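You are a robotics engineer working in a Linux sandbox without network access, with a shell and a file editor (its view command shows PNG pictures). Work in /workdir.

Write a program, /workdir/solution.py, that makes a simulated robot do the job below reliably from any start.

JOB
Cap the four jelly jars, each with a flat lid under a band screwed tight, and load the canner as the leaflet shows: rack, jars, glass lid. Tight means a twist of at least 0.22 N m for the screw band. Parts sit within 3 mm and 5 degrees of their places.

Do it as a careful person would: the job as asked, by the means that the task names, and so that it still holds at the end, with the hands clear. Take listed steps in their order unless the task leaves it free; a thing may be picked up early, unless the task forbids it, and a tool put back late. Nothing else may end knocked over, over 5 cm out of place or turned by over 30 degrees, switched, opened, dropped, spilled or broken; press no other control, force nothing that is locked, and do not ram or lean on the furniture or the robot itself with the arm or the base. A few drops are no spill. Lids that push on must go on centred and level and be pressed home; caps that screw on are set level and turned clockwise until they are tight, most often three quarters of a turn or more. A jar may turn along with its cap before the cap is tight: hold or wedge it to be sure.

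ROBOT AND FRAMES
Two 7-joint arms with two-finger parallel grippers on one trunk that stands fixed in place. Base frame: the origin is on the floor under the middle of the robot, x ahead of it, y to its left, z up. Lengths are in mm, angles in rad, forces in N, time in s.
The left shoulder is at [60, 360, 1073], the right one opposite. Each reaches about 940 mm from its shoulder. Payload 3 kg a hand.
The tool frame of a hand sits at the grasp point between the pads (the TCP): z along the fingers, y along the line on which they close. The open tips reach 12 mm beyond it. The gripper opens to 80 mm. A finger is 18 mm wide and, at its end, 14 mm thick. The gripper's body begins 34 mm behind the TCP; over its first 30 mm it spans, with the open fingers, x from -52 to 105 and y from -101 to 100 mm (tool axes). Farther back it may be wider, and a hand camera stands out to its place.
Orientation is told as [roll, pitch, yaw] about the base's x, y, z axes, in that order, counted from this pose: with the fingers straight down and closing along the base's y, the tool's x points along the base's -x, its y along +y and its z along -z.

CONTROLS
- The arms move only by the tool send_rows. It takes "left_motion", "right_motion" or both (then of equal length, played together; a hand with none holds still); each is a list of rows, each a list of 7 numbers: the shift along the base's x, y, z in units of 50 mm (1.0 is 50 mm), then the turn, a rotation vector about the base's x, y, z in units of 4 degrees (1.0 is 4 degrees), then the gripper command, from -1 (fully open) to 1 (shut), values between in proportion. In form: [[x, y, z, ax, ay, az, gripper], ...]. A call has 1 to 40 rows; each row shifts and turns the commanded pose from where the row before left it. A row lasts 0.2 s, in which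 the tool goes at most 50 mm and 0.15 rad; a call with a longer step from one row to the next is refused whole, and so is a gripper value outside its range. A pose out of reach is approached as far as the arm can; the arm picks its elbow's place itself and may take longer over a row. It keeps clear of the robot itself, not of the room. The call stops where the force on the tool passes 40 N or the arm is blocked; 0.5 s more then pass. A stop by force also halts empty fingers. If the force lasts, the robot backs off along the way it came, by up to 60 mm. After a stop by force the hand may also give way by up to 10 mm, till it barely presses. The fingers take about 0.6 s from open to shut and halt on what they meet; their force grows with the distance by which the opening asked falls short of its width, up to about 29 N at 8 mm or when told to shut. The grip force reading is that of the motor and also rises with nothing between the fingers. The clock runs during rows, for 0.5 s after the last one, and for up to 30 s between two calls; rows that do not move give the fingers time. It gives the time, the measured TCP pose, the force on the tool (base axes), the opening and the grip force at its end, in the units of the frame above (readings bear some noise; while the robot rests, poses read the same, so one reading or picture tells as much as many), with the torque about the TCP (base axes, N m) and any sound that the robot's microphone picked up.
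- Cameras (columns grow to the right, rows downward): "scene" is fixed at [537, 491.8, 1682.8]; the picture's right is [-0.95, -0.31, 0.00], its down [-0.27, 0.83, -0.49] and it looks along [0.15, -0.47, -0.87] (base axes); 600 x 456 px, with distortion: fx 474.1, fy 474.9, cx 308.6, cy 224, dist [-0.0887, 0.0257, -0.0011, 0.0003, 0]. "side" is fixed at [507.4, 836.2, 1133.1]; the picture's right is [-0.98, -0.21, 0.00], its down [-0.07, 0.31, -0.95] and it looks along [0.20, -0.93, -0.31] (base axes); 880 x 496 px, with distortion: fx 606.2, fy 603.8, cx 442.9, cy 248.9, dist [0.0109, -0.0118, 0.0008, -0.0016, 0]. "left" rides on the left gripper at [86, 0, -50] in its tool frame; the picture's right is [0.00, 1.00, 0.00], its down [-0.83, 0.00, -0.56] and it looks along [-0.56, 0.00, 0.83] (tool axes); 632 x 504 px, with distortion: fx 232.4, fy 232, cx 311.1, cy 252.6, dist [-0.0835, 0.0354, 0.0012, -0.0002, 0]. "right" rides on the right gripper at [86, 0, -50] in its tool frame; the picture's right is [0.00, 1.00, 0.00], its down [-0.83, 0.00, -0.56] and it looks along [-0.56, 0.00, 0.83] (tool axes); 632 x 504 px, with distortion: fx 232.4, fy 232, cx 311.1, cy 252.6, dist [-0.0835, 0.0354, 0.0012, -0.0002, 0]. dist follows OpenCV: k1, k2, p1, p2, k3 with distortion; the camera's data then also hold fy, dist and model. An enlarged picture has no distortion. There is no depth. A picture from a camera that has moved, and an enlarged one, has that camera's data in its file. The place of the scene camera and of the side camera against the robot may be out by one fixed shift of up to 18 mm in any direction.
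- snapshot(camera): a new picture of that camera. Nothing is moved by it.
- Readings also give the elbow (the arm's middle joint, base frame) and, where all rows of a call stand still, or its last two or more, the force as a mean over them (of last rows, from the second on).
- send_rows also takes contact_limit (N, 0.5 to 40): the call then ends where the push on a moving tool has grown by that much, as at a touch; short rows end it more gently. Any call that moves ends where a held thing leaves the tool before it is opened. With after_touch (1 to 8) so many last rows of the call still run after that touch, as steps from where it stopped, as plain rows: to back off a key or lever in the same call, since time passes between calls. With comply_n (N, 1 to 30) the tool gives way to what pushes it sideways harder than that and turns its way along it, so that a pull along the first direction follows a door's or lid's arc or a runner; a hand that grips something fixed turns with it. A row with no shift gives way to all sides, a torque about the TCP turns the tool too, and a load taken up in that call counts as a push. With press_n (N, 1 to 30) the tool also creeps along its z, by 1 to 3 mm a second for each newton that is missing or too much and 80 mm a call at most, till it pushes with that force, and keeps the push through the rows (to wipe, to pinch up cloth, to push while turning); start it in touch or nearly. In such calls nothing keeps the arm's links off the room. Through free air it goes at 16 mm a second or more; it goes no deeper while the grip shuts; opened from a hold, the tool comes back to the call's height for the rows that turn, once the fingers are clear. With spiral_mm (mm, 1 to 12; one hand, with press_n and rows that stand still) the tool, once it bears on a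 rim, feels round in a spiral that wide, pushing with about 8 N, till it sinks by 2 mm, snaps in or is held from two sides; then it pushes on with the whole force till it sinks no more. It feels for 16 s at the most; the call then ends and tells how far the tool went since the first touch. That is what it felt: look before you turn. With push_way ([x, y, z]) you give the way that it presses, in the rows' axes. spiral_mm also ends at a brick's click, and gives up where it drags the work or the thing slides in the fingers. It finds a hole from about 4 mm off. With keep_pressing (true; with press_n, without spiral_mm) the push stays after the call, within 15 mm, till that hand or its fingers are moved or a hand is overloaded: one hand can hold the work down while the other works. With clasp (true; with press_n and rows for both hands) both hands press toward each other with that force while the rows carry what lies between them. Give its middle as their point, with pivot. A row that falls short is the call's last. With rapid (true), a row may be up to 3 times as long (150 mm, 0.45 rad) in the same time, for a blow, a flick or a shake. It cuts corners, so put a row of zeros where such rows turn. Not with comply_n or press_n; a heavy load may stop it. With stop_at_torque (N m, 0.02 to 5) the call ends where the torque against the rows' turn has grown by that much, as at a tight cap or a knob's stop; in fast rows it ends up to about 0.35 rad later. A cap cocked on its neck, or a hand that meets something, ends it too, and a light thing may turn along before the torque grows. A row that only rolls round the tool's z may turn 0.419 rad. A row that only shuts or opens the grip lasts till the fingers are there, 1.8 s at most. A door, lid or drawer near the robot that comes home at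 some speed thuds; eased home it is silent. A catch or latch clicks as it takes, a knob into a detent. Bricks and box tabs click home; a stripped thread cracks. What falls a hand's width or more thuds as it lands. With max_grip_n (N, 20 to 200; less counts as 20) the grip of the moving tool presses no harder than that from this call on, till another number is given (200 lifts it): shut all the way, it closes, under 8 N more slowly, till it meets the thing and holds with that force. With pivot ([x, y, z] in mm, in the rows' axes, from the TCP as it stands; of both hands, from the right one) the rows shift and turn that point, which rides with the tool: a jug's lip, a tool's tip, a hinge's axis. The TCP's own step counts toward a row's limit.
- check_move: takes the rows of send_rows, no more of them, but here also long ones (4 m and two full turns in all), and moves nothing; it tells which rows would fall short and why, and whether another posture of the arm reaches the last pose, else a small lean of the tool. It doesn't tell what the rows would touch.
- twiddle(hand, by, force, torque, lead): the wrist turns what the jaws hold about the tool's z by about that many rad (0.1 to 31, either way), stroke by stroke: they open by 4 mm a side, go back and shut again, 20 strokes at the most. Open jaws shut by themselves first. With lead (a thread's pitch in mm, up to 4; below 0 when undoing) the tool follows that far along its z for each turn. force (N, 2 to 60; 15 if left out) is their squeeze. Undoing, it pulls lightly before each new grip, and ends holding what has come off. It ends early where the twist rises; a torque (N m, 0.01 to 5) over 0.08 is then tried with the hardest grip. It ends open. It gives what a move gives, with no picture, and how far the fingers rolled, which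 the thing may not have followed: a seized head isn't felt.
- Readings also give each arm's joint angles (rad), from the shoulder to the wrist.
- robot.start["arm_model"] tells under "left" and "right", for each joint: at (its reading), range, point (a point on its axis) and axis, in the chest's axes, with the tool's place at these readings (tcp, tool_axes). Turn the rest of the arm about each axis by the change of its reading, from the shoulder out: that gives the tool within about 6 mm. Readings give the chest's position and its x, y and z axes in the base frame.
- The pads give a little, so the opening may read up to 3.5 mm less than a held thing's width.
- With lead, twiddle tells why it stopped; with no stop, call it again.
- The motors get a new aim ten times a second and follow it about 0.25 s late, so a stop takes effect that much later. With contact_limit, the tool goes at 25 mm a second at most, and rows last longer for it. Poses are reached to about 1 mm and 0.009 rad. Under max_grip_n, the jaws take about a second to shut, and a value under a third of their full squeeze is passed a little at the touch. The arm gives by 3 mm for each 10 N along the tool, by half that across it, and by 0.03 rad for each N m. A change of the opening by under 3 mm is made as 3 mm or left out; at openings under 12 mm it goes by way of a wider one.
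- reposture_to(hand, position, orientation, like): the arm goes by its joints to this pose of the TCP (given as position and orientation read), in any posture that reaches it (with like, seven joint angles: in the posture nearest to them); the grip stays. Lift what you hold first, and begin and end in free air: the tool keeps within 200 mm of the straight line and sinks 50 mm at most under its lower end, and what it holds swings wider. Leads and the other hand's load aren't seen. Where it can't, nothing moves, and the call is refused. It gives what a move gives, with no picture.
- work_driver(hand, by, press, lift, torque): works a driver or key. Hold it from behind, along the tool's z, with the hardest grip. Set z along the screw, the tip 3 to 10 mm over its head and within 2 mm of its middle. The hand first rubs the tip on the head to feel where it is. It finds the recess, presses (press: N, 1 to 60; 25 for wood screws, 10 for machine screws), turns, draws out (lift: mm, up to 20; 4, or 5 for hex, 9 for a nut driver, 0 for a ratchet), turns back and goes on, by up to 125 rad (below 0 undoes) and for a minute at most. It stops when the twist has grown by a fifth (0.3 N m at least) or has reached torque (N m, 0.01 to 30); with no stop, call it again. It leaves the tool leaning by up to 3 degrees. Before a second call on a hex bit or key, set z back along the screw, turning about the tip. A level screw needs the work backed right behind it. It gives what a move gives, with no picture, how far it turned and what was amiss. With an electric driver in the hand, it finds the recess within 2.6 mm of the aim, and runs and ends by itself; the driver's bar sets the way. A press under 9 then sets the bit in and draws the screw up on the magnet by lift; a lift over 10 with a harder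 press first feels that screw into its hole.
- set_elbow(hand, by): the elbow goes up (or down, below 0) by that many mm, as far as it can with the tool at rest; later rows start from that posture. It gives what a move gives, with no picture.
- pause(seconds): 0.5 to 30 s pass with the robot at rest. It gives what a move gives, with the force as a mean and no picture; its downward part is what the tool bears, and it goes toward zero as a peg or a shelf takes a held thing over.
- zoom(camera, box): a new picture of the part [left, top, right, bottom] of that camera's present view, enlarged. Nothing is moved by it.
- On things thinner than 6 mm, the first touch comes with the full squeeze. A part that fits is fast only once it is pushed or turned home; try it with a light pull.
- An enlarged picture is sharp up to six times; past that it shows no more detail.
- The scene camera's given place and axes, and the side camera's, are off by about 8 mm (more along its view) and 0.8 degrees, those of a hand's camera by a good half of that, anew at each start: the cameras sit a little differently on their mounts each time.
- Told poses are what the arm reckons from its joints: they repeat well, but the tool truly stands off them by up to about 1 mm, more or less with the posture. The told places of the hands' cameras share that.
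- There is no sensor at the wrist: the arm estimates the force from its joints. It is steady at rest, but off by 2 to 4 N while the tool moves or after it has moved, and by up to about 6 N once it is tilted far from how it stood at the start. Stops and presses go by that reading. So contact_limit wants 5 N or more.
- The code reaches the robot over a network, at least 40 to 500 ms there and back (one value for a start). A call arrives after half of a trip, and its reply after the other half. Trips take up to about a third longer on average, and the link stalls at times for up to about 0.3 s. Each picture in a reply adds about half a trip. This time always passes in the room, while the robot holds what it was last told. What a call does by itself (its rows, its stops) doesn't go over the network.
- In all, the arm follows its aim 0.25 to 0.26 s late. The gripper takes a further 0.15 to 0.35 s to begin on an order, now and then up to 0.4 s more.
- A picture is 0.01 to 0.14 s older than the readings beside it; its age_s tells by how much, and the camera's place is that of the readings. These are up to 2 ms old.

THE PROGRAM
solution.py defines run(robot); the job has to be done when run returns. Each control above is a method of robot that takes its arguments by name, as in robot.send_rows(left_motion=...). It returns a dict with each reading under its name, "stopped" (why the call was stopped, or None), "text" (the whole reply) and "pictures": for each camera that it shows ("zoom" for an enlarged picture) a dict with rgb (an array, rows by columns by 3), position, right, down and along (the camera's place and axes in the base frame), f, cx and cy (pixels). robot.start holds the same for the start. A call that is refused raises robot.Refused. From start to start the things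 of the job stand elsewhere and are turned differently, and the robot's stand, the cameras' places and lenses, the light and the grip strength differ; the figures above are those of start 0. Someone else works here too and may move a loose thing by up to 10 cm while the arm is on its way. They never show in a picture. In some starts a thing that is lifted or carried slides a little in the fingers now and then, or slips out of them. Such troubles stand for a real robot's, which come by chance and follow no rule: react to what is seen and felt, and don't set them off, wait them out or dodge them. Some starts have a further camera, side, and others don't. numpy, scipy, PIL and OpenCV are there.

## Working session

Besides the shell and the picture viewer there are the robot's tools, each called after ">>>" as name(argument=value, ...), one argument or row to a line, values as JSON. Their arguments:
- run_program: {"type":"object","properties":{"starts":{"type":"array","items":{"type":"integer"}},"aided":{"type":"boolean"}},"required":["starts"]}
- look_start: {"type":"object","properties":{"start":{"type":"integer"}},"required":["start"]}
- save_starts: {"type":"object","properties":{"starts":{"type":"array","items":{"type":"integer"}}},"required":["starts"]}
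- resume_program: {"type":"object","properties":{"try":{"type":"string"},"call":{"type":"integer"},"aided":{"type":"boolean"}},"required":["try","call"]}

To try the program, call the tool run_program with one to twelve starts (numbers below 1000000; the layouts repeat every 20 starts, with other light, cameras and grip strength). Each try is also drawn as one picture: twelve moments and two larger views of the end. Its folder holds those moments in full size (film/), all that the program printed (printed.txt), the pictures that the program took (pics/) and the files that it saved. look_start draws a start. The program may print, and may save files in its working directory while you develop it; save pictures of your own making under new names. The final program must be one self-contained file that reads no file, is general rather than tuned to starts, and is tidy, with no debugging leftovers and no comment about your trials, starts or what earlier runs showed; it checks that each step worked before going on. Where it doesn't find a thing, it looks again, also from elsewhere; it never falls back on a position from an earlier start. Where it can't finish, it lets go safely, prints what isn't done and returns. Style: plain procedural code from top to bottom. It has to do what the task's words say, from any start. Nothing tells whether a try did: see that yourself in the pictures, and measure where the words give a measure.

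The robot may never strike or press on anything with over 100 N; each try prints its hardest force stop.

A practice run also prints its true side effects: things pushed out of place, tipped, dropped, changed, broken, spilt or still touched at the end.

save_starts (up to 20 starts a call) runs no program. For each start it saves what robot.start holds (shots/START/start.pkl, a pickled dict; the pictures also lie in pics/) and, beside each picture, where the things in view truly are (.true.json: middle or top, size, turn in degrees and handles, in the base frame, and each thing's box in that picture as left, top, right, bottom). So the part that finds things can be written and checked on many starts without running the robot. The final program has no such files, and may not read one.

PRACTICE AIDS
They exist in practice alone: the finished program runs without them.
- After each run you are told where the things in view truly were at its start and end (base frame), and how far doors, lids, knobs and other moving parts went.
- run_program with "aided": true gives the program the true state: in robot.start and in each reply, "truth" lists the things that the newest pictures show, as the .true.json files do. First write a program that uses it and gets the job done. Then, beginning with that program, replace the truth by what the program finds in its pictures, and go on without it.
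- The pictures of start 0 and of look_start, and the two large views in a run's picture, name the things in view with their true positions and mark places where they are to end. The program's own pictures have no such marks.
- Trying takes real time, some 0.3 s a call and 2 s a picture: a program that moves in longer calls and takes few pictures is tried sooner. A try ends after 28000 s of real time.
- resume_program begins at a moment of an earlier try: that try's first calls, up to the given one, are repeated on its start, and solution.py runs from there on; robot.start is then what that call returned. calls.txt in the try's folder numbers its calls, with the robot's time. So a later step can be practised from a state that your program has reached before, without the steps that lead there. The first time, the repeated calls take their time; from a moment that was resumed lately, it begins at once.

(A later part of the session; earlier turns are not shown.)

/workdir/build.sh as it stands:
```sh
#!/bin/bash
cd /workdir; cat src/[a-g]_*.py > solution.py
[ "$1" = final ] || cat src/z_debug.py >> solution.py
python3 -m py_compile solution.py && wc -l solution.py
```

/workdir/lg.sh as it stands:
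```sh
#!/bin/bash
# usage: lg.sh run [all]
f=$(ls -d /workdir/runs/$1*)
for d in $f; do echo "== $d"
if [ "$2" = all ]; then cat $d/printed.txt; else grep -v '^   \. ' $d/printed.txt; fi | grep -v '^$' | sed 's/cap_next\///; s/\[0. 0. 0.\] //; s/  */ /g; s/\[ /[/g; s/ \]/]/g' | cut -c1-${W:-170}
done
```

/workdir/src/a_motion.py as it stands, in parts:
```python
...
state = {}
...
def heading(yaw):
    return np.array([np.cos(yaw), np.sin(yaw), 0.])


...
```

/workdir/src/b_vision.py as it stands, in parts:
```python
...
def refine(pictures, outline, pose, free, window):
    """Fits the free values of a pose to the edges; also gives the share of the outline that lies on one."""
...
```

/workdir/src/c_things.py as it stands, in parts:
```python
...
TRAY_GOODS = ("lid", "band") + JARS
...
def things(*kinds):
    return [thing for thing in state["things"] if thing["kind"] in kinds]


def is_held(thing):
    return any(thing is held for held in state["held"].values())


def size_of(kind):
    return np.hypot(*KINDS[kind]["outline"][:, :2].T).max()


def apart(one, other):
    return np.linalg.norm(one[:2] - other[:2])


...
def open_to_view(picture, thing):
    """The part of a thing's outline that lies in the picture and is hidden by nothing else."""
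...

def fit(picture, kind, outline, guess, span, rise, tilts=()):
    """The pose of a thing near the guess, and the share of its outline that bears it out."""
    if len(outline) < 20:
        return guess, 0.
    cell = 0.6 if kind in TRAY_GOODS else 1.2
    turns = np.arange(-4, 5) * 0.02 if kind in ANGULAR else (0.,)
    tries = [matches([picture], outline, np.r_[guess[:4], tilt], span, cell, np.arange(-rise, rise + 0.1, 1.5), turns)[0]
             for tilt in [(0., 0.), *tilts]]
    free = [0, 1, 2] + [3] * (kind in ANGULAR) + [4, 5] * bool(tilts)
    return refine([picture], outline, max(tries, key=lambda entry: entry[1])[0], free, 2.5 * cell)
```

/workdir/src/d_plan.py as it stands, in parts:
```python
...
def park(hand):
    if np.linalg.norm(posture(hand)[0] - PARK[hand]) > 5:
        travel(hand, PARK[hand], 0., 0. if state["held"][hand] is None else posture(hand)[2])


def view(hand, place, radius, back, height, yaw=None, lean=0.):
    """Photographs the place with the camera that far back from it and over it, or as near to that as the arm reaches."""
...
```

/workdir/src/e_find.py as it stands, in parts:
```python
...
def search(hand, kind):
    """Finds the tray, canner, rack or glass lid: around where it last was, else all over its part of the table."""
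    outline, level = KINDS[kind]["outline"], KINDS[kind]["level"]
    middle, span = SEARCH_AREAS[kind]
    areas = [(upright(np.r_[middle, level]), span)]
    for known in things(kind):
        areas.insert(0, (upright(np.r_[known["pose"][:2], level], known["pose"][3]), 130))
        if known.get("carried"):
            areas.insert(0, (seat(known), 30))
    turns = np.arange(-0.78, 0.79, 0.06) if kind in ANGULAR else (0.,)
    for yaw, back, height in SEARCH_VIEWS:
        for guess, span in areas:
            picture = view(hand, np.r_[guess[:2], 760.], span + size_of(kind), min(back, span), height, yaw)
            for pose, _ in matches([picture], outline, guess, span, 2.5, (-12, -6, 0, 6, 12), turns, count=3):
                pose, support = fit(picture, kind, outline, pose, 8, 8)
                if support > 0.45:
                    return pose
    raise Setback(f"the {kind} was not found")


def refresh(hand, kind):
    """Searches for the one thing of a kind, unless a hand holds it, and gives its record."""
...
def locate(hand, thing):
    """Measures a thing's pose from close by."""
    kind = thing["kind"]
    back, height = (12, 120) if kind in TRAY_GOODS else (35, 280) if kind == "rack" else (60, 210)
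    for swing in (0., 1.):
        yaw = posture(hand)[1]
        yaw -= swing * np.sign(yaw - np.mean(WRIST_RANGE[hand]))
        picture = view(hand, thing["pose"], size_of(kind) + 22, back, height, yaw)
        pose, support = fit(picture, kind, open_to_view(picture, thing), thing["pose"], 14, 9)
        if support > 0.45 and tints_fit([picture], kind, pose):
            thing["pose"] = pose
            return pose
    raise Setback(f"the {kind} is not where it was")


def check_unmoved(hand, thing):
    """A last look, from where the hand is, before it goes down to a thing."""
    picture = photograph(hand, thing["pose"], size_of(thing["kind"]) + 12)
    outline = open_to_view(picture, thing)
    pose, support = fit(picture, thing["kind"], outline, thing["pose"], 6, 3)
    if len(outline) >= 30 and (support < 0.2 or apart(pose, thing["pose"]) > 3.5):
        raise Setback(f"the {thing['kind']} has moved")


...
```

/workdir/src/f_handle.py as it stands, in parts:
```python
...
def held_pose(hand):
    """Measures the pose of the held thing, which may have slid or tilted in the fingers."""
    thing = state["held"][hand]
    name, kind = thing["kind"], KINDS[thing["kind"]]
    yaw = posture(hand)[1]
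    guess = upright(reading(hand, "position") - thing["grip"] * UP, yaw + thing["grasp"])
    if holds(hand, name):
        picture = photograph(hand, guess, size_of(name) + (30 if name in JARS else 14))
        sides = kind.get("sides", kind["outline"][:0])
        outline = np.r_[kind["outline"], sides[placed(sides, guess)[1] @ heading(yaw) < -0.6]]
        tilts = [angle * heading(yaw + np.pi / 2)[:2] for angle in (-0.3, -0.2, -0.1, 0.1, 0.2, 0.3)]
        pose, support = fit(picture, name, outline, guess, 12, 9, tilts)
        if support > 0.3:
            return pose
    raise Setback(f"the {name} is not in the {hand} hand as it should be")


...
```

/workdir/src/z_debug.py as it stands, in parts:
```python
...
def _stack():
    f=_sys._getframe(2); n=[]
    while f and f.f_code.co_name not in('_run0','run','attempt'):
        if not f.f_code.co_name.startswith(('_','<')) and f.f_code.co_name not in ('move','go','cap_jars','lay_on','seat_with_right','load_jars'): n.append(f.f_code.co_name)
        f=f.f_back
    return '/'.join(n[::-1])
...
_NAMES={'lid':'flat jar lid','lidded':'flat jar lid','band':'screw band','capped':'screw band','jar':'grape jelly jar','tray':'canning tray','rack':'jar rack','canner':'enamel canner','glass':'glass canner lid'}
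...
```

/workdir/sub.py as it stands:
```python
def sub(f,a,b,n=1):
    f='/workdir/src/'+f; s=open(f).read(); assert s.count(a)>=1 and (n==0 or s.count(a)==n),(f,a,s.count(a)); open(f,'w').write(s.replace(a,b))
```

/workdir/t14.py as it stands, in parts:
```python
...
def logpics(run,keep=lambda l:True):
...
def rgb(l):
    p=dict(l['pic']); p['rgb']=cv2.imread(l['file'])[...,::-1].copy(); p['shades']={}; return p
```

```bash
cd /workdir && cat src/g_*.py src/z_*.py src/y_*.py
```

```text
# ---------------------------------------------------------------- capping the jars

LID_RISE = 1.5          # the top of a lid over the jar's mouth
BAND_START = 9.3        # the top of a band over the mouth, where its thread begins
BAND_HOME = 2.6         # and where it ends
THREAD_PITCH = 5.
TIGHT_TORQUE = 0.46     # as read; twice what is asked, since the arm only estimates it
TWIST_PLACE = np.array([650., 250., 990.])
TWIST_YAWS = (-0.9, -2.3)
SIDE_YAW, SIDE_LEAN = np.pi / 2, 1.33
SIDE_ROUTE = ((np.array([600., -150., 1060.]), 0.), (np.array([650., -50., 1040.]), SIDE_LEAN))


def forget(thing):
    state["things"] = [other for other in state["things"] if other is not thing]


def can_screw(jar, pose, margin):
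    """Whether the left hand could turn all the way round on the jar at this pose."""
    place = np.r_[pose[:2], ground(pose) + KINDS["capped"]["depth"] + 4]
    return (spare_reach("left", place, 0., 0.) > 3 * margin and not in_canner(pose)
            and clearances(place, 0., KINDS["capped"]["opening"], jar).min() > min(margin, 2.))


def bring_nearer(jar):
    spots = [spot for spot in free_spots(jar) if can_screw(jar, spot, 6.)]
    if not spots:
        raise Setback("there is no free spot to cap a jar on")
    goal = min(spots, key=lambda spot: apart(spot, jar["pose"]))
    pick("left", jar, goal)
    put("left", goal)


def lay_on(jar, kind, rise):
    """Fetches the handiest lid or band and sets it on the jar with its top that far over the jar's."""
    if not things(kind):
        raise Setback(f"no {kind} is in sight")
    goal = upright(locate("left", jar)[:3] + rise * UP)
    part = max(things(kind), key=lambda part: np.inf if is_held(part)
               else plan("left", part, goal)["merit"] - 0.002 * apart(part["pose"], goal))
    pick("left", part, goal)
    put("left", goal, jar)
    forget(part)


def lay_lid(jar):
    lay_on(jar, "lid", LID_RISE + 1.7)
    mouth = jar["pose"]
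    jar.update(kind="lidded", pose=upright(mouth[:3] + LID_RISE * UP))
    off = locate("left", jar) - mouth
    if np.hypot(*off[:2]) > 1.2:
        # Pinching lid and neck together along the offset centres the one on the other.
        across = np.arctan2(off[1], off[0]) + np.pi / 2
        middle = bearing("left", mouth) + np.mean(WRIST_RANGE["left"])
        jar["pose"][:2] -= off[:2] / 2
        take_hold("left", jar, KINDS["lidded"]["grip"], middle + (across - middle + np.pi / 2) % np.pi - np.pi / 2, 0.)
        let_go("left", KINDS["lidded"]["opening"])


def lay_band(jar):
    lay_on(jar, "band", BAND_START - LID_RISE)
    jar.update(kind="capped", pose=upright(jar["pose"][:3] + (BAND_START - LID_RISE) * UP))


def band_is_down(jar):
    return jar["pose"][2] - ground(jar["pose"]) < KINDS["capped"]["depth"] + 2.5


def run_down(jar):
    """Turns the band down its thread in two long strokes, pressing lightly, until the jar turns along."""
    put_back("left")
    locate("left", jar)
    first, stroke, press = bearing("left", jar["pose"]) + WRIST_RANGE["left"][1] - 0.1, 4.9, 4.5
    take_hold("left", jar, 4., first, 0.)
    for number in range(2):
        if number:
            go("left", posture("left")[0], first, 0., turn=0.3)
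            shut("left", "capped")
        top = posture("left")[0]
        end = top - (press + THREAD_PITCH * stroke / (2 * np.pi)) * UP
        if not (move("left", top - press * UP, step=2, pressing=True)
                and move("left", end, first - stroke, 0., turn=0.14, pressing=True)):
            raise Setback("the band jammed")
        move("left", np.r_[top[:2], reading("left", "position")[2]], step=2, pressing=True)
        set_opening("left", KINDS["capped"]["opening"])
    move("left", posture("left")[0] + 25 * UP, step=8)
    jar["pose"][2] = ground(jar["pose"]) + KINDS["capped"]["depth"]
    locate("left", jar)
    if not band_is_down(jar):
        raise Setback("the band did not go down its thread")
    jar["down"] = True


def twist_tight():
    """Turns the band clockwise in small steps, while the right hand holds the jar, until the wrist feels it tight."""
    for _ in range(3):
        yaw, torque = TWIST_YAWS[0], 0.
        while yaw > TWIST_YAWS[1]:
            yaw -= 0.02 if torque > 0.15 else 0.04
            move("left", yaw=yaw, pressing=True)
            torque = reading("left", "moment")[2]
            if torque >= TIGHT_TORQUE:
                return
        set_opening("left", KINDS["capped"]["opening"])
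        move("left", yaw=TWIST_YAWS[0])
        shut("left", "capped")
    raise Setback("the band does not tighten")


def withdraw_right():
    """Opens the right hand and takes it back from beside the left one, the way it came."""
    set_opening("right", 80)
    here = posture("right")[0]
    if here[1] > TWIST_PLACE[1] - 70:
        go("right", here - 52 * tool_axes(SIDE_YAW, SIDE_LEAN)[:, 2], step=10)
        go("right", posture("right")[0] + [0, -57, 27])
    for place, lean in SIDE_ROUTE[::-1]:
        go("right", place, SIDE_YAW, lean)


def tighten(jar):
    """Lifts the jar by its band, grips its body from the side with the right hand, and twists the band tight."""
    pick("left", jar, jar["pose"])
    home = upright(jar["pose"])
    travel("left", TWIST_PLACE, TWIST_YAWS[0], posture("left")[2])
    lean, offset = levelled("left", held_pose("left"))
    go("left", TWIST_PLACE - tool_axes(TWIST_YAWS[0], lean) @ offset, TWIST_YAWS[0], lean, step=5, turn=0.05)
    body, fingers = TWIST_PLACE - 44.5 * UP, tool_axes(SIDE_YAW, SIDE_LEAN)[:, 2]
    state["opening"]["right"] = 80
    for place, lean in SIDE_ROUTE:
        go("right", place, SIDE_YAW, lean)
    go("right", body + [0, -110, 40], SIDE_YAW, SIDE_LEAN)
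    go("right", body - 55 * fingers, SIDE_YAW, SIDE_LEAN, step=15)
    go("right", body - 3 * fingers, SIDE_YAW, SIDE_LEAN, step=8)
    shut("right", "capped")
    twist_tight()
    jar["tight"] = True
    state["tightened"] += 1
    withdraw_right()
    put("left", home)


def cap_jars():
    park("right")
    if not state["mount"]["left"].any():
        calibrate_left()
    refresh("left", "canner")
    take_stock()
    for _ in range(30):
        waiting = [jar for jar in things(*JARS) if not jar.get("tight")]
        if not waiting:
            break
        placed_well = {id(jar): can_screw(jar, jar["pose"], 3. if jar["kind"] == "jar" else 0.5) for jar in waiting}
        jar = min(waiting, key=lambda jar: (not is_held(jar), -JARS.index(jar["kind"]), not placed_well[id(jar)], jar["pose"][0]))
        if jar.get("down"):
            tighten(jar)
        elif is_held(jar) or not placed_well[id(jar)]:
            bring_nearer(jar)
        elif jar["kind"] == "jar":
            lay_lid(jar)
        elif jar["kind"] == "lidded":
            lay_band(jar)
        else:
            run_down(jar)
    put_back("left")
    if sum(bool(jar.get("tight")) for jar in things("capped")) != 4:
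        raise Setback("not all four jars are capped")


# ---------------------------------------------------------------- loading the canner

def seat_with_right(kind, hover, leeway):
    """Carries the rack or the glass lid to its seat, and again until it is measured to sit there."""
    park("left")
    if not state["mount"]["right"].any():
        calibrate_right()
    canner, thing = refresh("right", "canner"), refresh("right", kind)
    for _ in range(4):
        locate("right", canner)
        if in_canner(thing["pose"]) and not is_held(thing):
            miss = locate("right", thing) - seat(thing)
            if np.hypot(*miss[:2]) < leeway and abs(miss[2]) < 4 and abs(miss[3]) < 0.04:
                return
        pick("right", thing, seat(thing))
        thing["carried"] = True
        put("right", seat(thing), canner, hover)
    raise Setback(f"the {kind} does not sit at its place")


def place_rack():
    seat_with_right("rack", 115, 1.6)


def is_loaded(jar):
    return not is_held(jar) and any(apart(jar["pose"], pocket) < 4.5 and jar["pose"][2] < pocket[2] + 4 for pocket in pockets())


def load_jar(hand, jar, pocket):
    park("left" if hand == "right" else "right")
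    rack = things("rack")[0]
    locate(hand, things("canner")[0])
    locate(hand, rack)
    goal = min(pockets(), key=lambda other: apart(other, pocket))
    pick(hand, jar, goal)
    put(hand, goal, rack, 115)
    locate(hand, jar)
    if not is_loaded(jar):
        raise Setback("the jar does not stand in its pocket")


def load_jars():
    rack = things("rack")[0]
    if state["unsure"]:
        park("right")
        refresh("left", "canner")
        rack["pose"] = seat(rack)
        take_stock()
        for thing in [rack] + [jar for jar in things("capped") if in_canner(jar["pose"]) and not is_held(jar)]:
            locate("left", thing)
    for _ in range(8):
        waiting = [jar for jar in things("capped") if not is_loaded(jar)]
        waiting = [jar for jar in waiting if is_held(jar) or in_canner(jar["pose"])] or waiting
        if not waiting:
            break
        others = [jar["pose"] for jar in things("capped") if is_loaded(jar) or (len(waiting) > 1 and in_canner(jar["pose"]))]
        free = [pocket for pocket in pockets() if all(apart(pocket, other) > 45 for other in others)]
        pocket = max(free or pockets(), key=lambda pocket: apart(pocket, SHOULDER["left"]))
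        ways = [(hand, jar) for jar in waiting for hand in ("left", "right") if not is_held(jar) or state["held"][hand] is jar]
        load_jar(*max(ways, key=lambda way: plan(*way, pocket)["merit"] + (way[0] == "left") + 0.001 * way[1]["pose"][0]), pocket)
    if sum(map(is_loaded, things("capped"))) != 4:
        raise Setback("not all four jars are in the rack")


def place_glass():
    seat_with_right("glass", 35, 2.5)


# ---------------------------------------------------------------- the whole job

def recover():
    """After a setback: finds out what the hands still hold, frees the empty ones and lifts them clear."""
    if posture("right")[2] > 0.6:
        if state["held"]["left"] is not None and holds("right", "capped"):
            set_opening("left", 0)
        withdraw_right()
    for hand, held in state["held"].items():
        set_opening(hand, state["opening"][hand], 20 if held is not None and held["kind"] == "lid" else 200)
        if held is not None and not holds(hand, held["kind"]):
            held["pose"][:2] = posture(hand)[0][:2]
            state["held"][hand] = held = None
        if held is None:
            set_opening(hand, min(80., max(state["opening"][hand], reading(hand, "width") + 6)))
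        travel(hand, *posture(hand))
        if held is not None:
            held["setbacks"] += 1
            if held["setbacks"] > 1:
                put_back(hand)


def attempt(step):
    """Does a step of the job; after a setback it recovers, looks again and goes on from there."""
    state["unsure"] = False
    for _ in range(10):
        try:
            if state["unsure"]:
                recover()
            step()
            return True
        except (Setback, state["robot"].Refused) as reason:
            print(f"Setback: {reason}.")
            state["unsure"] = True
    return False


def clear_hands():
    for hand in ("right", "left"):
        put_back(hand)
        park(hand)


def run(robot):
    state.update(robot=robot, readings=dict(robot.start), things=[], tightened=0, opening={"left": 80, "right": 80},
                 held={"left": None, "right": None}, mount={"left": np.zeros(6), "right": np.zeros(6)})
    state["aim"] = {"left": tool("left"), "right": tool("right")}
    steps = [("capping the jars", cap_jars), ("putting the rack in", place_rack),
             ("loading the jars", load_jars), ("putting the glass lid on", place_glass)]
    while steps and attempt(steps[0][1]):
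        del steps[0]
    if steps:
        attempt(lambda: (recover(), clear_hands()))
        print("Not done: " + ", ".join(name for name, _ in steps) + ".")
    elif attempt(clear_hands):
        print("Done: the jars are capped and the canner is loaded.")


# ---- debug harness ----
import pickle as _pk, sys as _sys, traceback as _tb
np.set_printoptions(suppress=True, linewidth=200, precision=2)
_LOG=[]; _N=[0]
def _stack():
    f=_sys._getframe(2); n=[]
    while f and f.f_code.co_name not in('_run0','run','attempt'):
        if not f.f_code.co_name.startswith(('_','<')) and f.f_code.co_name not in ('move','go','cap_jars','lay_on','seat_with_right','load_jars'): n.append(f.f_code.co_name)
        f=f.f_back
    return '/'.join(n[::-1])
_call=call
def call(control,**a):
    r=_call(control,**a); _N[0]+=1
    if control=='send_rows':
        h='left' if 'left_motion' in a else 'right'
        notes=[l for l in r['text'].split('\n') if not l.startswith(('time:','left_','right_','chest')) and 'allow a turn' not in l and l.strip()]
        p,ax=tool(h); y=np.arctan2(-ax[0,1],ax[1,1]); l=np.arctan2(ax[:,2]@heading(y),-ax[2,2])
        f=_sys._getframe(1); e=(' e%s'%(p-f.f_locals['here']).round(1)) if f.f_code.co_name=='move' else ''
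        print(f"   . {_N[0]} t{r['time']:.0f} {_stack()} {h[0]} {p}{e} y{y:.3f} l{l:.3f} w{r[h+'_width']} g{r[h+'_gripper_force']} F{r[h+'_wrist_force']} M{r[h+'_moment'][2]}"+(f" R{r['right_moment'][2]}" if 'twist' in _stack() else ""),*(['NOTE']+notes if notes else []))
    elif 'truth' in r:
        t=r['truth']; state['truth']=t['things'] if isinstance(t,dict) else t
    return r
_fit=fit
_NAMES={'lid':'flat jar lid','lidded':'flat jar lid','band':'screw band','capped':'screw band','jar':'grape jelly jar','tray':'canning tray','rack':'jar rack','canner':'enamel canner','glass':'glass canner lid'}
def fit(picture,kind,outline,guess,span,rise,tilts=()):
    pose,s=_fit(picture,kind,outline,guess,span,rise,tilts)
    T=sorted([t for t in state.get('truth',[]) if t['name']==_NAMES[kind]],key=lambda t:np.linalg.norm(np.array(t['centre'])-pose[:3]))[:1]
    print(f"FIT {_N[0]} {_stack()} {kind} {pose[:3]} {np.degrees(pose[3:]).round(1)} d{(pose-guess)[:3].round(1)} s{s:.2f}/{len(outline)}",*[f"| {t['centre'][:2]} {t['foot_top_z'][1]} y{t['yaw']} t{t['tilt']}" for t in T])
    _LOG.append(dict(n=_N[0],where=_stack(),kind=kind,outline=outline,guess=guess.copy(),pose=pose.copy(),support=s,truth=T,all=state.get('truth'),pic={k:v for k,v in picture.items() if k not in('shades','rgb')}))
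    return pose,s
_spot=spot_goods
def spot_goods(pictures,kinds,middle,*a):
    g=_spot(pictures,kinds,middle,*a)
    print('GOODS',_N[0],*[t['kind']+str(t['pose'][:3].round().astype(int).tolist()).replace(' ','') for t in sorted(g,key=lambda t:t['kind'])])
    _LOG.append(dict(n=_N[0],where='goods',middle=middle,truth=state.get('truth'),pics=[{k:v for k,v in p.items() if k not in('shades','rgb')} for p in pictures]))
    return g
_solve=solve_mount
def solve_mount(*a):
    v,m=_solve(*a); print('MOUNT',v[:7],len(m),np.percentile(m,[50,80,100])); return v,m
_plan=plan
def plan(hand,thing,goal):
    w=_plan(hand,thing,goal)
    if _sys._getframe(1).f_code.co_name=='pick': print('PLAN',hand,thing['kind'],*[f'{k} {v:.2f}' for k,v in w.items()])
    return w
_run0=run
def run(robot):
    try: _run0(robot)
    except Exception: print(_tb.format_exc())
    _pk.dump(_LOG,open('log.pkl','wb'))
    print(('\n'+' '*60)*45+'end')
def cap_jars():
    park("right")
    if not state["mount"]["left"].any():
        calibrate_left()
    refresh("left", "canner")
    take_stock()
    KINDS["capped"]=dict(KINDS["jar"])
    for j in things("jar"): j.update(kind="capped",tight=True)
    _NAMES['capped']='grape jelly jar'
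    state["tightened"]=4
```

```bash
cd /workdir && cat dev.py t14.py t16.py; W=200 ./lg.sh 020_start2 | head -80
```

```text
import sys; sys.path.insert(0,'/workdir')
from data import *
np.set_printoptions(suppress=True,linewidth=170,precision=2)
exec(open('/workdir/src/a_motion.py').read()+open('/workdir/src/b_vision.py').read()+open('/workdir/src/c_things.py').read()+open('/workdir/src/d_plan.py').read())
def pic(l):
    p=dict(l['pic']); p['axes']=np.c_[p['right'],p['down'],p['along']]; p['position']=np.array(p['position'],float); p['shades']={}; return p
def truth(l,name): return sorted([np.array([*t['centre'][:2],t['foot_top_z'][1],np.radians(t['yaw']),0,0]) for t in l['truth'] if t['name']==name],key=lambda p:p[0])
def overlay(p,items,k=1):
    im=cv2.resize(np.ascontiguousarray(p['rgb']),None,fx=k,fy=k,interpolation=cv2.INTER_CUBIC)
    for outline,pose in items:
        for u,v in pixels(p,placed(outline,pose)[0]):
            cv2.circle(im,(int((u+.5)*k*16-8),int((v+.5)*k*16-8)),14,(0,255,0),-1,cv2.LINE_AA,4)
    return im
from dev import *
import json
def logpics(run,keep=lambda l:True):
    L=[l for l in load(run) if 'pose' in l and keep(l)]
    J={f:json.load(open(f)) for f in glob.glob(run+'/pics/*_zoom.json')}
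    for l in L:
        p=l['pic']
        f=[f for f,j in J.items() if abs(j['f']-p['f'])<1e-2 and abs(j['cx']-p['cx'])<1e-2 and abs(j['cy']-p['cy'])<1e-2 and np.allclose(j['right'],p['right'],atol=1e-4) and np.allclose(j['along'],p['along'],atol=1e-4) and abs(j['age_s']-p['age_s'])<1e-4]
        if not f: continue
        l['file']=f[0][:-5]+'.png'
        yield l
def rgb(l):
    p=dict(l['pic']); p['rgb']=cv2.imread(l['file'])[...,::-1].copy(); p['shades']={}; return p
from t14 import *
def agreement(picture,outline,pose):
    points,normals=placed(outline,pose)
    along=np.cross(frame_of(pose)[:,2],normals)
    step=max(0.5,1.5*pixel_size(picture,pose))
    c=sample(picture,points[:,None]+step*np.stack([normals,-normals,along,-along],1),1.2)
    a,b=np.nan_to_num(((c[:,::2]-c[:,1::2])**2).sum(-1)).T
    return np.mean((a-b)/(a+b+0.004))
R={}
for run in sorted(glob.glob('runs/020_*')):
    for l in logpics(run):
        if len(l['outline'])<20 or not l['truth']: continue
        p=rgb(l); t=l['truth'][0]; err=np.hypot(*(l['pose'][:2]-t['centre'][:2]))
        cell=0.6 if l['kind'] in TRAY_GOODS else 1.2
        g=matches([p],l['outline'],l['pose'],cell,cell)[0][1]
        R.setdefault((l['kind'],l['where'].split('/')[-1],err<4.5),[]).append((l['support'],g,agreement(p,l['outline'],l['pose'])))
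for k in sorted(R):
    v=np.array(R[k]); print(k,len(v),'support',np.percentile(v[:,0],[0,50,100]),'grid',np.percentile(v[:,1],[0,50,100]),'agree',np.percentile(v[:,2],[0,50,100]))
== /workdir/runs/020_start2
GOODS 3 lid[772,272,766] lid[691,272,766] lid[609,274,766] lid[856,269,760]
MOUNT [1.75 4.13 7.73 -0.45 0.05 0.16 765.97] 23 [0.17 0.25 0.32]
FIT 17 refresh/search canner [771.2 12.88 848.97] [1.3 0. 0.] d[-3.8 0.4 5.] s0.76/224 | [771.0, 14.0] 850.0 y2.0 t0
FIT 19 take_stock/refresh/search tray [733.15 264.59 760.46] [-1.5 0. 0.] d[0.6 2.1 -0.] s0.73/168 | [736.0, 266.0] 763.0 y-91.0 t0
GOODS 25 band[857,346,768] band[777,348,768] band[618,351,768] band[697,350,768] jar[694,183,814] jar[774,180,814] jar[614,185,814] jar[854,180,814] lid[696,266,766] lid[616,268,766] lid[776,265,766] 
FIT 28 place_rack/calibrate_right/search rack [639.69 -256.01 746.89] [-2.6 0. 0.] d[-0.3 -1. 0.9] s0.76/212 | [646.0, -258.0] 834.0 y-93.0 t0
MOUNT [-1.84 4.47 0.9 -0.68 -0.26 0.22 752.25] 69 [0.11 0.19 0.53]
FIT 42 place_rack/refresh/search canner [771.41 13.8 847.96] [1.8 0. 0.] d[-2.3 0.9 4.] s0.78/224 | [771.0, 14.0] 850.0 y2.0 t0
FIT 44 place_rack/refresh/search rack [646.21 -258.41 749.42] [-2.9 0. 0.] d[1.2 -0.9 -2.6] s0.79/212 | [646.0, -258.0] 834.0 y-93.0 t0
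FIT 46 place_rack/locate canner [771.33 13.73 848.39] [1.8 0. 0.] d[-0.1 -0.1 0.4] s0.87/224 | [771.0, 14.0] 850.0 y2.0 t0
FIT 48 place_rack/pick/locate rack [646.38 -258.02 750.55] [-2.8 0. 0.] d[0.2 0.4 1.1] s0.89/212 | [646.0, -258.0] 834.0 y-93.0 t0
PLAN right rack merit 3.30 gap 4.00 grip 76.00 lean -0.07 yaw 2.77
FIT 51 place_rack/pick/take_hold/check_unmoved rack [645.92 -257.69 751.34] [-2.8 0. 0.] d[-0.5 0.3 0.8] s0.80/212 | [646.0, -258.0] 834.0 y-93.0 t0
FIT 59 place_rack/put/held_pose rack [771.46 12.7 868.85] [2.2 -0.8 -0.] d[-0. -1.6 1.3] s0.72/212 | [771.0, 14.0] 953.0 y-88.0 t1
FIT 60 place_rack/put/check_unmoved canner [768.67 13.24 851.62] [2.1 0. 0.] d[-2.7 -0.5 3.2] s0.69/74 | [771.0, 14.0] 850.0 y2.0 t0
FIT 68 place_rack/locate canner [770.88 13.66 848.32] [2.1 0. 0.] d[-0.5 -0.1 -0.1] s0.90/203 | [771.0, 14.0] 850.0 y2.0 t0
FIT 70 place_rack/locate rack [770.4 13.48 755.25] [1.5 0. 0.] d[-0.9 -0.2 0.9] s0.90/212 | [770.0, 14.0] 838.0 y-89.0 t0
FIT 72 load_jar/locate canner [771.2 13.59 848.66] [2.1 0. 0.] d[0.3 -0.1 0.3] s0.90/203 | [771.0, 14.0] 850.0 y2.0 t0
FIT 74 load_jar/locate rack [770.35 13.65 755.24] [1.5 0. 0.] d[-0.1 0.2 -0.] s0.88/212 | [770.0, 14.0] 838.0 y-89.0 t0
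FIT 76 load_jar/pick/locate capped [613.8 185.27 812.] d[-0.3 0.6 -2.] s0.91/150 | [614.0, 186.0] 814.0 y-91.0 t0
PLAN right capped merit -1.00 gap 2.09 grip 6.00 lean -0.21 yaw 2.98
FIT 79 load_jar/pick/take_hold/check_unmoved capped [613.35 185.1 812.35] d[-0.5 -0.2 0.3] s0.96/150 | [614.0, 186.0] 814.0 y-91.0 t0
FIT 87 load_jar/put/held_pose capped [811.07 -26.61 927.12] [-7.9 -0.2 -0.3] d[0.1 -0.4 1.4] s0.95/168 | [811.0, -27.0] 928.0 y-99.0 t0
FIT 88 load_jar/put/check_unmoved rack [770.09 13.51 755.04] [1.4 0. 0.] d[-0.3 -0.1 -0.2] s0.86/113 | [770.0, 14.0] 838.0 y-89.0 t0
FIT 96 load_jar/locate capped [812.33 -26. 814.83] d[1. -0.7 -0.4] s0.95/150 | [812.0, -26.0] 817.0 y-99.0 t0
FIT 99 load_jar/locate canner [770.75 13.18 850.19] [1.7 0. 0.] d[-0.4 -0.4 1.5] s0.85/224 | [771.0, 14.0] 850.0 y2.0 t0
FIT 101 load_jar/locate rack [770.34 13.54 756.7] [1.2 0. 0.] d[-0. -0.1 1.5] s0.92/198 | [770.0, 14.0] 838.0 y-89.0 t0
FIT 103 load_jar/pick/locate capped [853.38 179.7 813.25] d[-0.5 0.1 -0.8] s0.95/150 | [854.0, 181.0] 814.0 y-91.0 t0
PLAN left capped merit 1.28 gap 3.67 grip 6.00 lean -0.14 yaw -2.55
FIT 106 load_jar/pick/take_hold/check_unmoved capped [854.05 179.48 814.25] d[0.7 -0.2 1.] s0.94/150 | [854.0, 181.0] 814.0 y-91.0 t0
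FIT 114 load_jar/put/held_pose capped [810.39 53.59 927.05] [-0. 0.4 0.2] d[1.3 -0.3 1.3] s0.95/168 | [810.0, 55.0] 927.0 y-91.0 t0
FIT 115 load_jar/put/check_unmoved rack [770.16 13.2 757.06] [1.2 0. 0.] d[-0.2 -0.3 0.4] s0.89/76 | [770.0, 14.0] 838.0 y-89.0 t0
FIT 123 load_jar/locate capped [810.57 53.72 816.69] d[1.1 -0.7 -0.] s0.93/150 | [810.0, 55.0] 817.0 y-91.0 t0
FIT 125 load_jar/locate canner [771.15 13.26 850.01] [1.4 0. 0.] d[0.4 0.1 -0.2] s0.94/210 | [771.0, 14.0] 850.0 y2.0 t0
FIT 127 load_jar/locate rack [770.12 13.06 756.72] [1.2 0. 0.] d[-0.2 -0.5 0.] s0.92/180 | [770.0, 14.0] 838.0 y-89.0 t0
FIT 129 load_jar/pick/locate capped [774.28 181.16 813.8] d[0.3 1.6 -0.2] s0.93/150 | [774.0, 182.0] 814.0 y-91.0 t0
PLAN left capped merit 3.50 gap 4.00 grip 3.50 lean 0.00 yaw -2.27
FIT 132 load_jar/pick/take_hold/check_unmoved capped [774.32 181.23 814.42] d[0. 0.1 0.6] s0.93/150 | [774.0, 182.0] 814.0 y-91.0 t0
FIT 140 load_jar/put/held_pose capped [732.19 -28.15 927.22] [0. 0.4 0.1] d[1.2 -0.5 1.1] s0.89/168 | [731.0, -27.0] 927.0 y-91.0 t0
FIT 141 load_jar/put/check_unmoved rack [770.67 12.92 756.76] [1.2 0. 0.] d[0.6 -0.1 0.] s0.91/167 | [770.0, 14.0] 838.0 y-89.0 t0
FIT 149 load_jar/locate capped [732.56 -27.76 816.68] d[1.6 0. -0.] s0.95/150 | [732.0, -27.0] 817.0 y-91.0 t0
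FIT 151 load_jar/locate canner [771.03 13.19 850.15] [1.6 0. 0.] d[-0.1 -0.1 0.1] s0.90/221 | [771.0, 14.0] 850.0 y2.0 t0
FIT 153 load_jar/locate rack [770.38 12.91 756.55] [1.2 0. 0.] d[0.3 -0.1 -0.2] s0.94/165 | [770.0, 14.0] 838.0 y-89.0 t0
FIT 155 load_jar/pick/locate capped [694.41 182.87 813.62] d[0.4 -0.1 -0.4] s0.95/150 | [694.0, 184.0] 814.0 y-91.0 t0
PLAN left capped merit 3.40 gap 3.90 grip 3.50 lean 0.00 yaw -2.06
FIT 158 load_jar/pick/take_hold/check_unmoved capped [694.54 182.77 814.25] d[0.1 -0.1 0.6] s0.92/150 | [694.0, 184.0] 814.0 y-91.0 t0
FIT 166 load_jar/put/held_pose capped [729.37 52.01 926.72] [60. 0.2 0.1] d[0.5 0.2 0.7] s0.93/168 | [729.0, 52.0] 926.0 y-32.0 t0
FIT 167 load_jar/put/check_unmoved rack [770.62 12.96 757.13] [1.4 0. 0.] d[0.2 0. 0.6] s0.90/68 | [770.0, 14.0] 838.0 y-89.0 t0
FIT 175 load_jar/locate capped [730.75 51.89 817.01] d[1.2 -0.2 0.5] s0.91/150 | [730.0, 52.0] 817.0 y-31.0 t0
FIT 178 place_glass/refresh/search canner [771.19 13.79 848.13] [1.9 0. 0.] d[0.2 0.6 -1.9] s0.78/224 | [771.0, 14.0] 850.0 y2.0 t0
FIT 180 place_glass/refresh/search glass [840.65 -400.22 757.4] d[0.6 -0.2 -1.6] s0.94/170 | [840.0, -400.0] 793.0 y-90.0 t0
FIT 182 place_glass/locate canner [771.45 13.76 848.28] [1.8 0. 0.] d[0.3 -0. 0.2] s0.86/224 | [771.0, 14.0] 850.0 y2.0 t0
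FIT 184 place_glass/pick/locate glass [840.78 -400.04 757.93] d[0.1 0.2 0.5] s0.99/170 | [840.0, -400.0] 793.0 y-90.0 t0
PLAN right glass merit 3.30 gap 4.00 grip 30.00 lean -0.07 yaw 0.67
FIT 187 place_glass/pick/take_hold/check_unmoved glass [840.73 -399.96 758.12] d[-0.1 0.1 0.2] s0.92/170 | [840.0, -400.0] 793.0 y-90.0 t0
FIT 195 place_glass/put/held_pose glass [771.21 13.63 875.52] [124.3 -0.3 -0.4] d[0.7 -0.9 0.9] s0.88/170 | [771.0, 14.0] 911.0 y34.0 t0
FIT 196 place_glass/put/check_unmoved canner [771.45 13.76 848.28] [1.8 0. 0.] ds0.00/10 | [771.0, 14.0] 850.0 y2.0 t0
FIT 204 place_glass/locate canner [771.45 13.76 848.28] [1.8 0. 0.] ds0.00/15 | [771.0, 14.0] 850.0 y2.0 t0
FIT 206 place_glass/locate canner [771.45 13.76 848.28] [1.8 0. 0.] ds0.00/14 | [771.0, 14.0] 850.0 y2.0 t0
Setback: the canner is not where it was.
FIT 214 place_glass/refresh/search canner [764.3 13.89 863.84] [-0.1 0. 0.] d[-2.2 0.1 1.8] s0.54/224 | [771.0, 14.0] 850.0 y2.0 t0
FIT 216 place_glass/refresh/search glass [771.4 13.66 851.27] d[-0.4 -0.2 -2.6] s0.74/170 | [771.0, 14.0] 886.0 y35.0 t0
FIT 218 place_glass/locate canner [772.7 13.43 858.09] [1. 0. 0.] d[8.4 -0.5 -5.7] s0.61/196 | [771.0, 14.0] 850.0 y2.0 t0
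FIT 220 place_glass/locate glass [771.32 13.64 851.36] d[-0.1 -0. 0.1] s0.93/80 | [771.0, 14.0] 886.0 y35.0 t0
FIT 222 place_glass/pick/locate glass [771.37 13.64 851.42] d[0.1 -0. 0.1] s0.91/80 | [771.0, 14.0] 886.0 y35.0 t0
PLAN right glass merit 3.30 gap 4.00 grip 30.00 lean -0.07 yaw 2.98
FIT 225 place_glass/pick/take_hold/check_unmoved glass [771.54 13.74 851.02] d[0.2 0.1 -0.4] s0.94/80 | [771.0, 14.0] 886.0 y35.0 t0
FIT 233 place_glass/put/held_pose glass [772.9 13.02 882.47] [-0. -0.2 -0.1] d[0. -0.3 -0.4] s0.89/170 | [773.0, 13.0] 917.0 y35.0 t0
FIT 234 place_glass/put/check_unmoved canner [772.7 13.43 858.09] [1. 0. 0.] ds0.00/3 | [771.0, 14.0] 850.0 y2.0 t0
Setback: the glass did not come to rest at its place.
FIT 245 place_glass/refresh/search canner [771.24 13.87 848.57] [2.1 0. 0.] d[1. 0.4 -1.4] s0.62/224 | [771.0, 14.0] 850.0 y2.0 t0
FIT 247 place_glass/locate canner [771.24 13.87 848.57] [2.1 0. 0.] ds0.00/0 | [771.0, 14.0] 850.0 y2.0 t0
FIT 249 place_glass/locate canner [771.24 13.87 848.57] [2.1 0. 0.] ds0.00/4 | [771.0, 14.0] 850.0 y2.0 t0
Setback: the canner is not where it was.
FIT 256 recover/put_back/put/held_pose glass [771.58 12.89 874.21] [-8. -0.2 -0.1] d[-0.2 -0.2 -0.5] s0.89/170 | [772.0, 13.0] 909.0 y27.0 t0
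FIT 264 place_glass/refresh/search canner [772.96 19.55 845.55] [5.5 0. 0.] d[-0.8 -1.8 -4.5] s0.54/224 | [771.0, 14.0] 850.0 y2.0 t0
FIT 266 place_glass/refresh/search glass [772.17 13.42 851.17] d[-0.8 1.4 3.6] s0.72/170 | [772.0, 14.0] 886.0 y26.0 t0
FIT 268 place_glass/locate canner [772.96 19.55 845.55] [5.5 0. 0.] ds0.00/15 | [771.0, 14.0] 850.0 y2.0 t0
FIT 270 place_glass/locate canner [772.96 19.55 845.55] [5.5 0. 0.] ds0.00/13 | [771.0, 14.0] 850.0 y2.0 t0
```

```bash
cd /workdir && cat > /tmp/e1.py <<'EOF'
from sub import sub
sub('c_things.py','''def fit(picture, kind, outline, guess, span, rise, tilts=()):
    """The pose of a thing near the guess, and the share of its outline that bears it out."""
    if len(outline) < 20:
        return guess, 0.
    cell = 0.6 if kind in TRAY_GOODS else 1.2
''','''def cell_for(kind):
    return 0.6 if kind in TRAY_GOODS else 1.2


def fit(picture, kind, outline, guess, span, rise, tilts=()):
    """The pose of a thing near the guess, and how well the picture bears it out, from 0 to 1."""
    if len(outline) < 20:
        return guess, 0.
    cell = cell_for(kind)
''')
sub('c_things.py','''    return refine([picture], outline, max(tries, key=lambda entry: entry[1])[0], free, 2.5 * cell)
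''','''    pose, _ = refine([picture], outline, max(tries, key=lambda entry: entry[1])[0], free, 2.5 * cell)
    return pose, matches([picture], outline, pose, cell, cell)[0][1]
''')
sub('e_find.py','''        for guess, span in areas:
            picture = view(hand, np.r_[guess[:2], 760.], span + size_of(kind), min(back, span), height, yaw)
            for pose, _ in matches([picture], outline, guess, span, 2.5, (-12, -6, 0, 6, 12), turns, count=3):
                pose, support = fit(picture, kind, outline, pose, 8, 8)
                if support > 0.45:
                    return pose
''','''        fits = []
        for guess, span in areas:
            picture = view(hand, np.r_[guess[:2], 760.], span + size_of(kind), min(back, span), height, yaw)
            for rough, _ in matches([picture], outline, guess, span, 2.5, (-12, -6, 0, 6, 12), turns, count=3):
                fits.append(fit(picture, kind, outline, rough, 8, 8))
                if fits[-1][1] > 0.72:
                    return fits[-1][0]
        pose, score = max(fits, key=lambda entry: entry[1])
        if score > 0.55:
            return pose
''')
sub('e_find.py','''        pose, support = fit(picture, kind, open_to_view(picture, thing), thing["pose"], 14, 9)
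        if support > 0.45 and''','''        pose, score = fit(picture, kind, open_to_view(picture, thing), thing["pose"], 14, 9)
        if score > 0.5 and''')
sub('e_find.py','''    pose, support = fit(picture, thing["kind"], outline, thing["pose"], 6, 3)
    if len(outline) >= 30 and (support < 0.2 or apart(pose, thing["pose"]) > 3.5):
''','''    cell = cell_for(thing["kind"])
    if len(outline) >= 30 and matches([picture], outline, thing["pose"], 2.4, cell, (-2, 0, 2))[0][1] < 0.35:
''')
sub('f_handle.py','''        pose, support = fit(picture, name, outline, guess, 12, 9, tilts)
        if support > 0.3:''','''        pose, score = fit(picture, name, outline, guess, 12, 9, tilts)
        if score > 0.4:''')
sub('g_job.py','''def seat_with_right(kind, hover, leeway):''','''def find_canner():
    """Measures the canner anew, with the right hand unless that holds something."""
    if state["held"]["right"] is None:
        locate("right", refresh("right", "canner"))
    else:
        park("right")
        locate("left", refresh("left", "canner"))
        park("left")


def seat_with_right(kind, hover, leeway):''')
sub('g_job.py','''    canner, thing = refresh("right", "canner"), refresh("right", kind)
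    for _ in range(4):
        locate("right", canner)
''','''    canner, thing = things("canner")[0], refresh("right", kind)
    for _ in range(4):
        covered = kind == "glass" and not is_held(thing) and apart(thing["pose"], canner["pose"]) < 150
        if not covered:
            find_canner()
''')
sub('g_job.py','''        thing["carried"] = True
''','''        thing["carried"] = True
        if covered:
            find_canner()
''')
sub('z_debug.py','''_spot=spot_goods''','''_matches=matches
def matches(*a,**k):
    r=_matches(*a,**k)
    if _sys._getframe(1).f_code.co_name=='check_unmoved':
        th=_sys._getframe(1).f_locals['thing']; T=sorted([t for t in state.get('truth',[]) if t['name']==_NAMES[th['kind']]],key=lambda t:np.linalg.norm(np.array(t['centre'])-th['pose'][:3]))[:1]
        print(f"CHK {_N[0]} {_stack()} {th['kind']} {th['pose'][:3]} d{(r[0][0]-th['pose'])[:3].round(1)} s{r[0][1]:.2f}/{len(a[1])}",*[f"| {t['centre'][:2]} {t['foot_top_z'][1]}" for t in T])
    return r
_spot=spot_goods''')
EOF
python3 /tmp/e1.py && ./build.sh && cat > t17.py <<'EOF'
from t14 import *
R={}
for run in sorted(glob.glob('runs/020_*')):
    for l in logpics(run,lambda l:l['where'].endswith('check_unmoved')):
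        if len(l['outline'])<30 or not l['truth']: continue
        p=rgb(l); t=l['truth'][0]; err=np.hypot(*(l['guess'][:2]-t['centre'][:2]))
        cell=cell_for(l['kind'])
        g=matches([p],l['outline'],l['guess'],2.4,cell,(-2,0,2))[0][1]
        f=[matches([p],l['outline'],l['guess']+np.r_[d*heading(a),0,0,0],2.4,cell,(-2,0,2))[0][1] for d in (12,30) for a in np.arange(0,6.2,0.8)]
        R.setdefault((l['kind'],l['where'].split('/')[-2],err<4.5),[]).append((g,max(f[:8]),max(f[8:])))
for k in sorted(R):
    v=np.array(R[k]); print(k,len(v),np.percentile(v[:,0],[0,50,100]),np.percentile(v[:,1],[50,100]),np.percentile(v[:,2],[50,100]))
EOF
python3 t17.py
```

```text
1202 solution.py
('canner', 'put', np.False_) 1 [0.39 0.39 0.39] [0.3 0.3] [0.23 0.23]
('canner', 'put', np.True_) 4 [0.89 0.91 0.92] [0.5  0.57] [0.2  0.34]
('capped', 'take_hold', np.False_) 1 [0.14 0.14 0.14] [0.44 0.44] [0.11 0.11]
('capped', 'take_hold', np.True_) 10 [0.61 0.69 0.72] [0.39 0.42] [0.08 0.17]
('glass', 'take_hold', np.False_) 1 [0.26 0.26 0.26] [0.27 0.27] [0.2 0.2]
('glass', 'take_hold', np.True_) 3 [0.79 0.79 0.8 ] [0.32 0.35] [0.17 0.22]
('rack', 'put', np.True_) 10 [0.79 0.85 0.9 ] [0.33 0.37] [0.16 0.19]
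('rack', 'take_hold', np.False_) 7 [0.04 0.05 0.06] [0.09 0.1 ] [0.09 0.1 ]
('rack', 'take_hold', np.True_) 4 [0.65 0.69 0.77] [0.24 0.26] [0.07 0.08]
```

```bash
cd /workdir && python3 -c "
from sub import sub
sub('e_find.py','[0][1] < 0.35:','[0][1] < 0.47:')" && ./build.sh
```

```text
1202 solution.py
```

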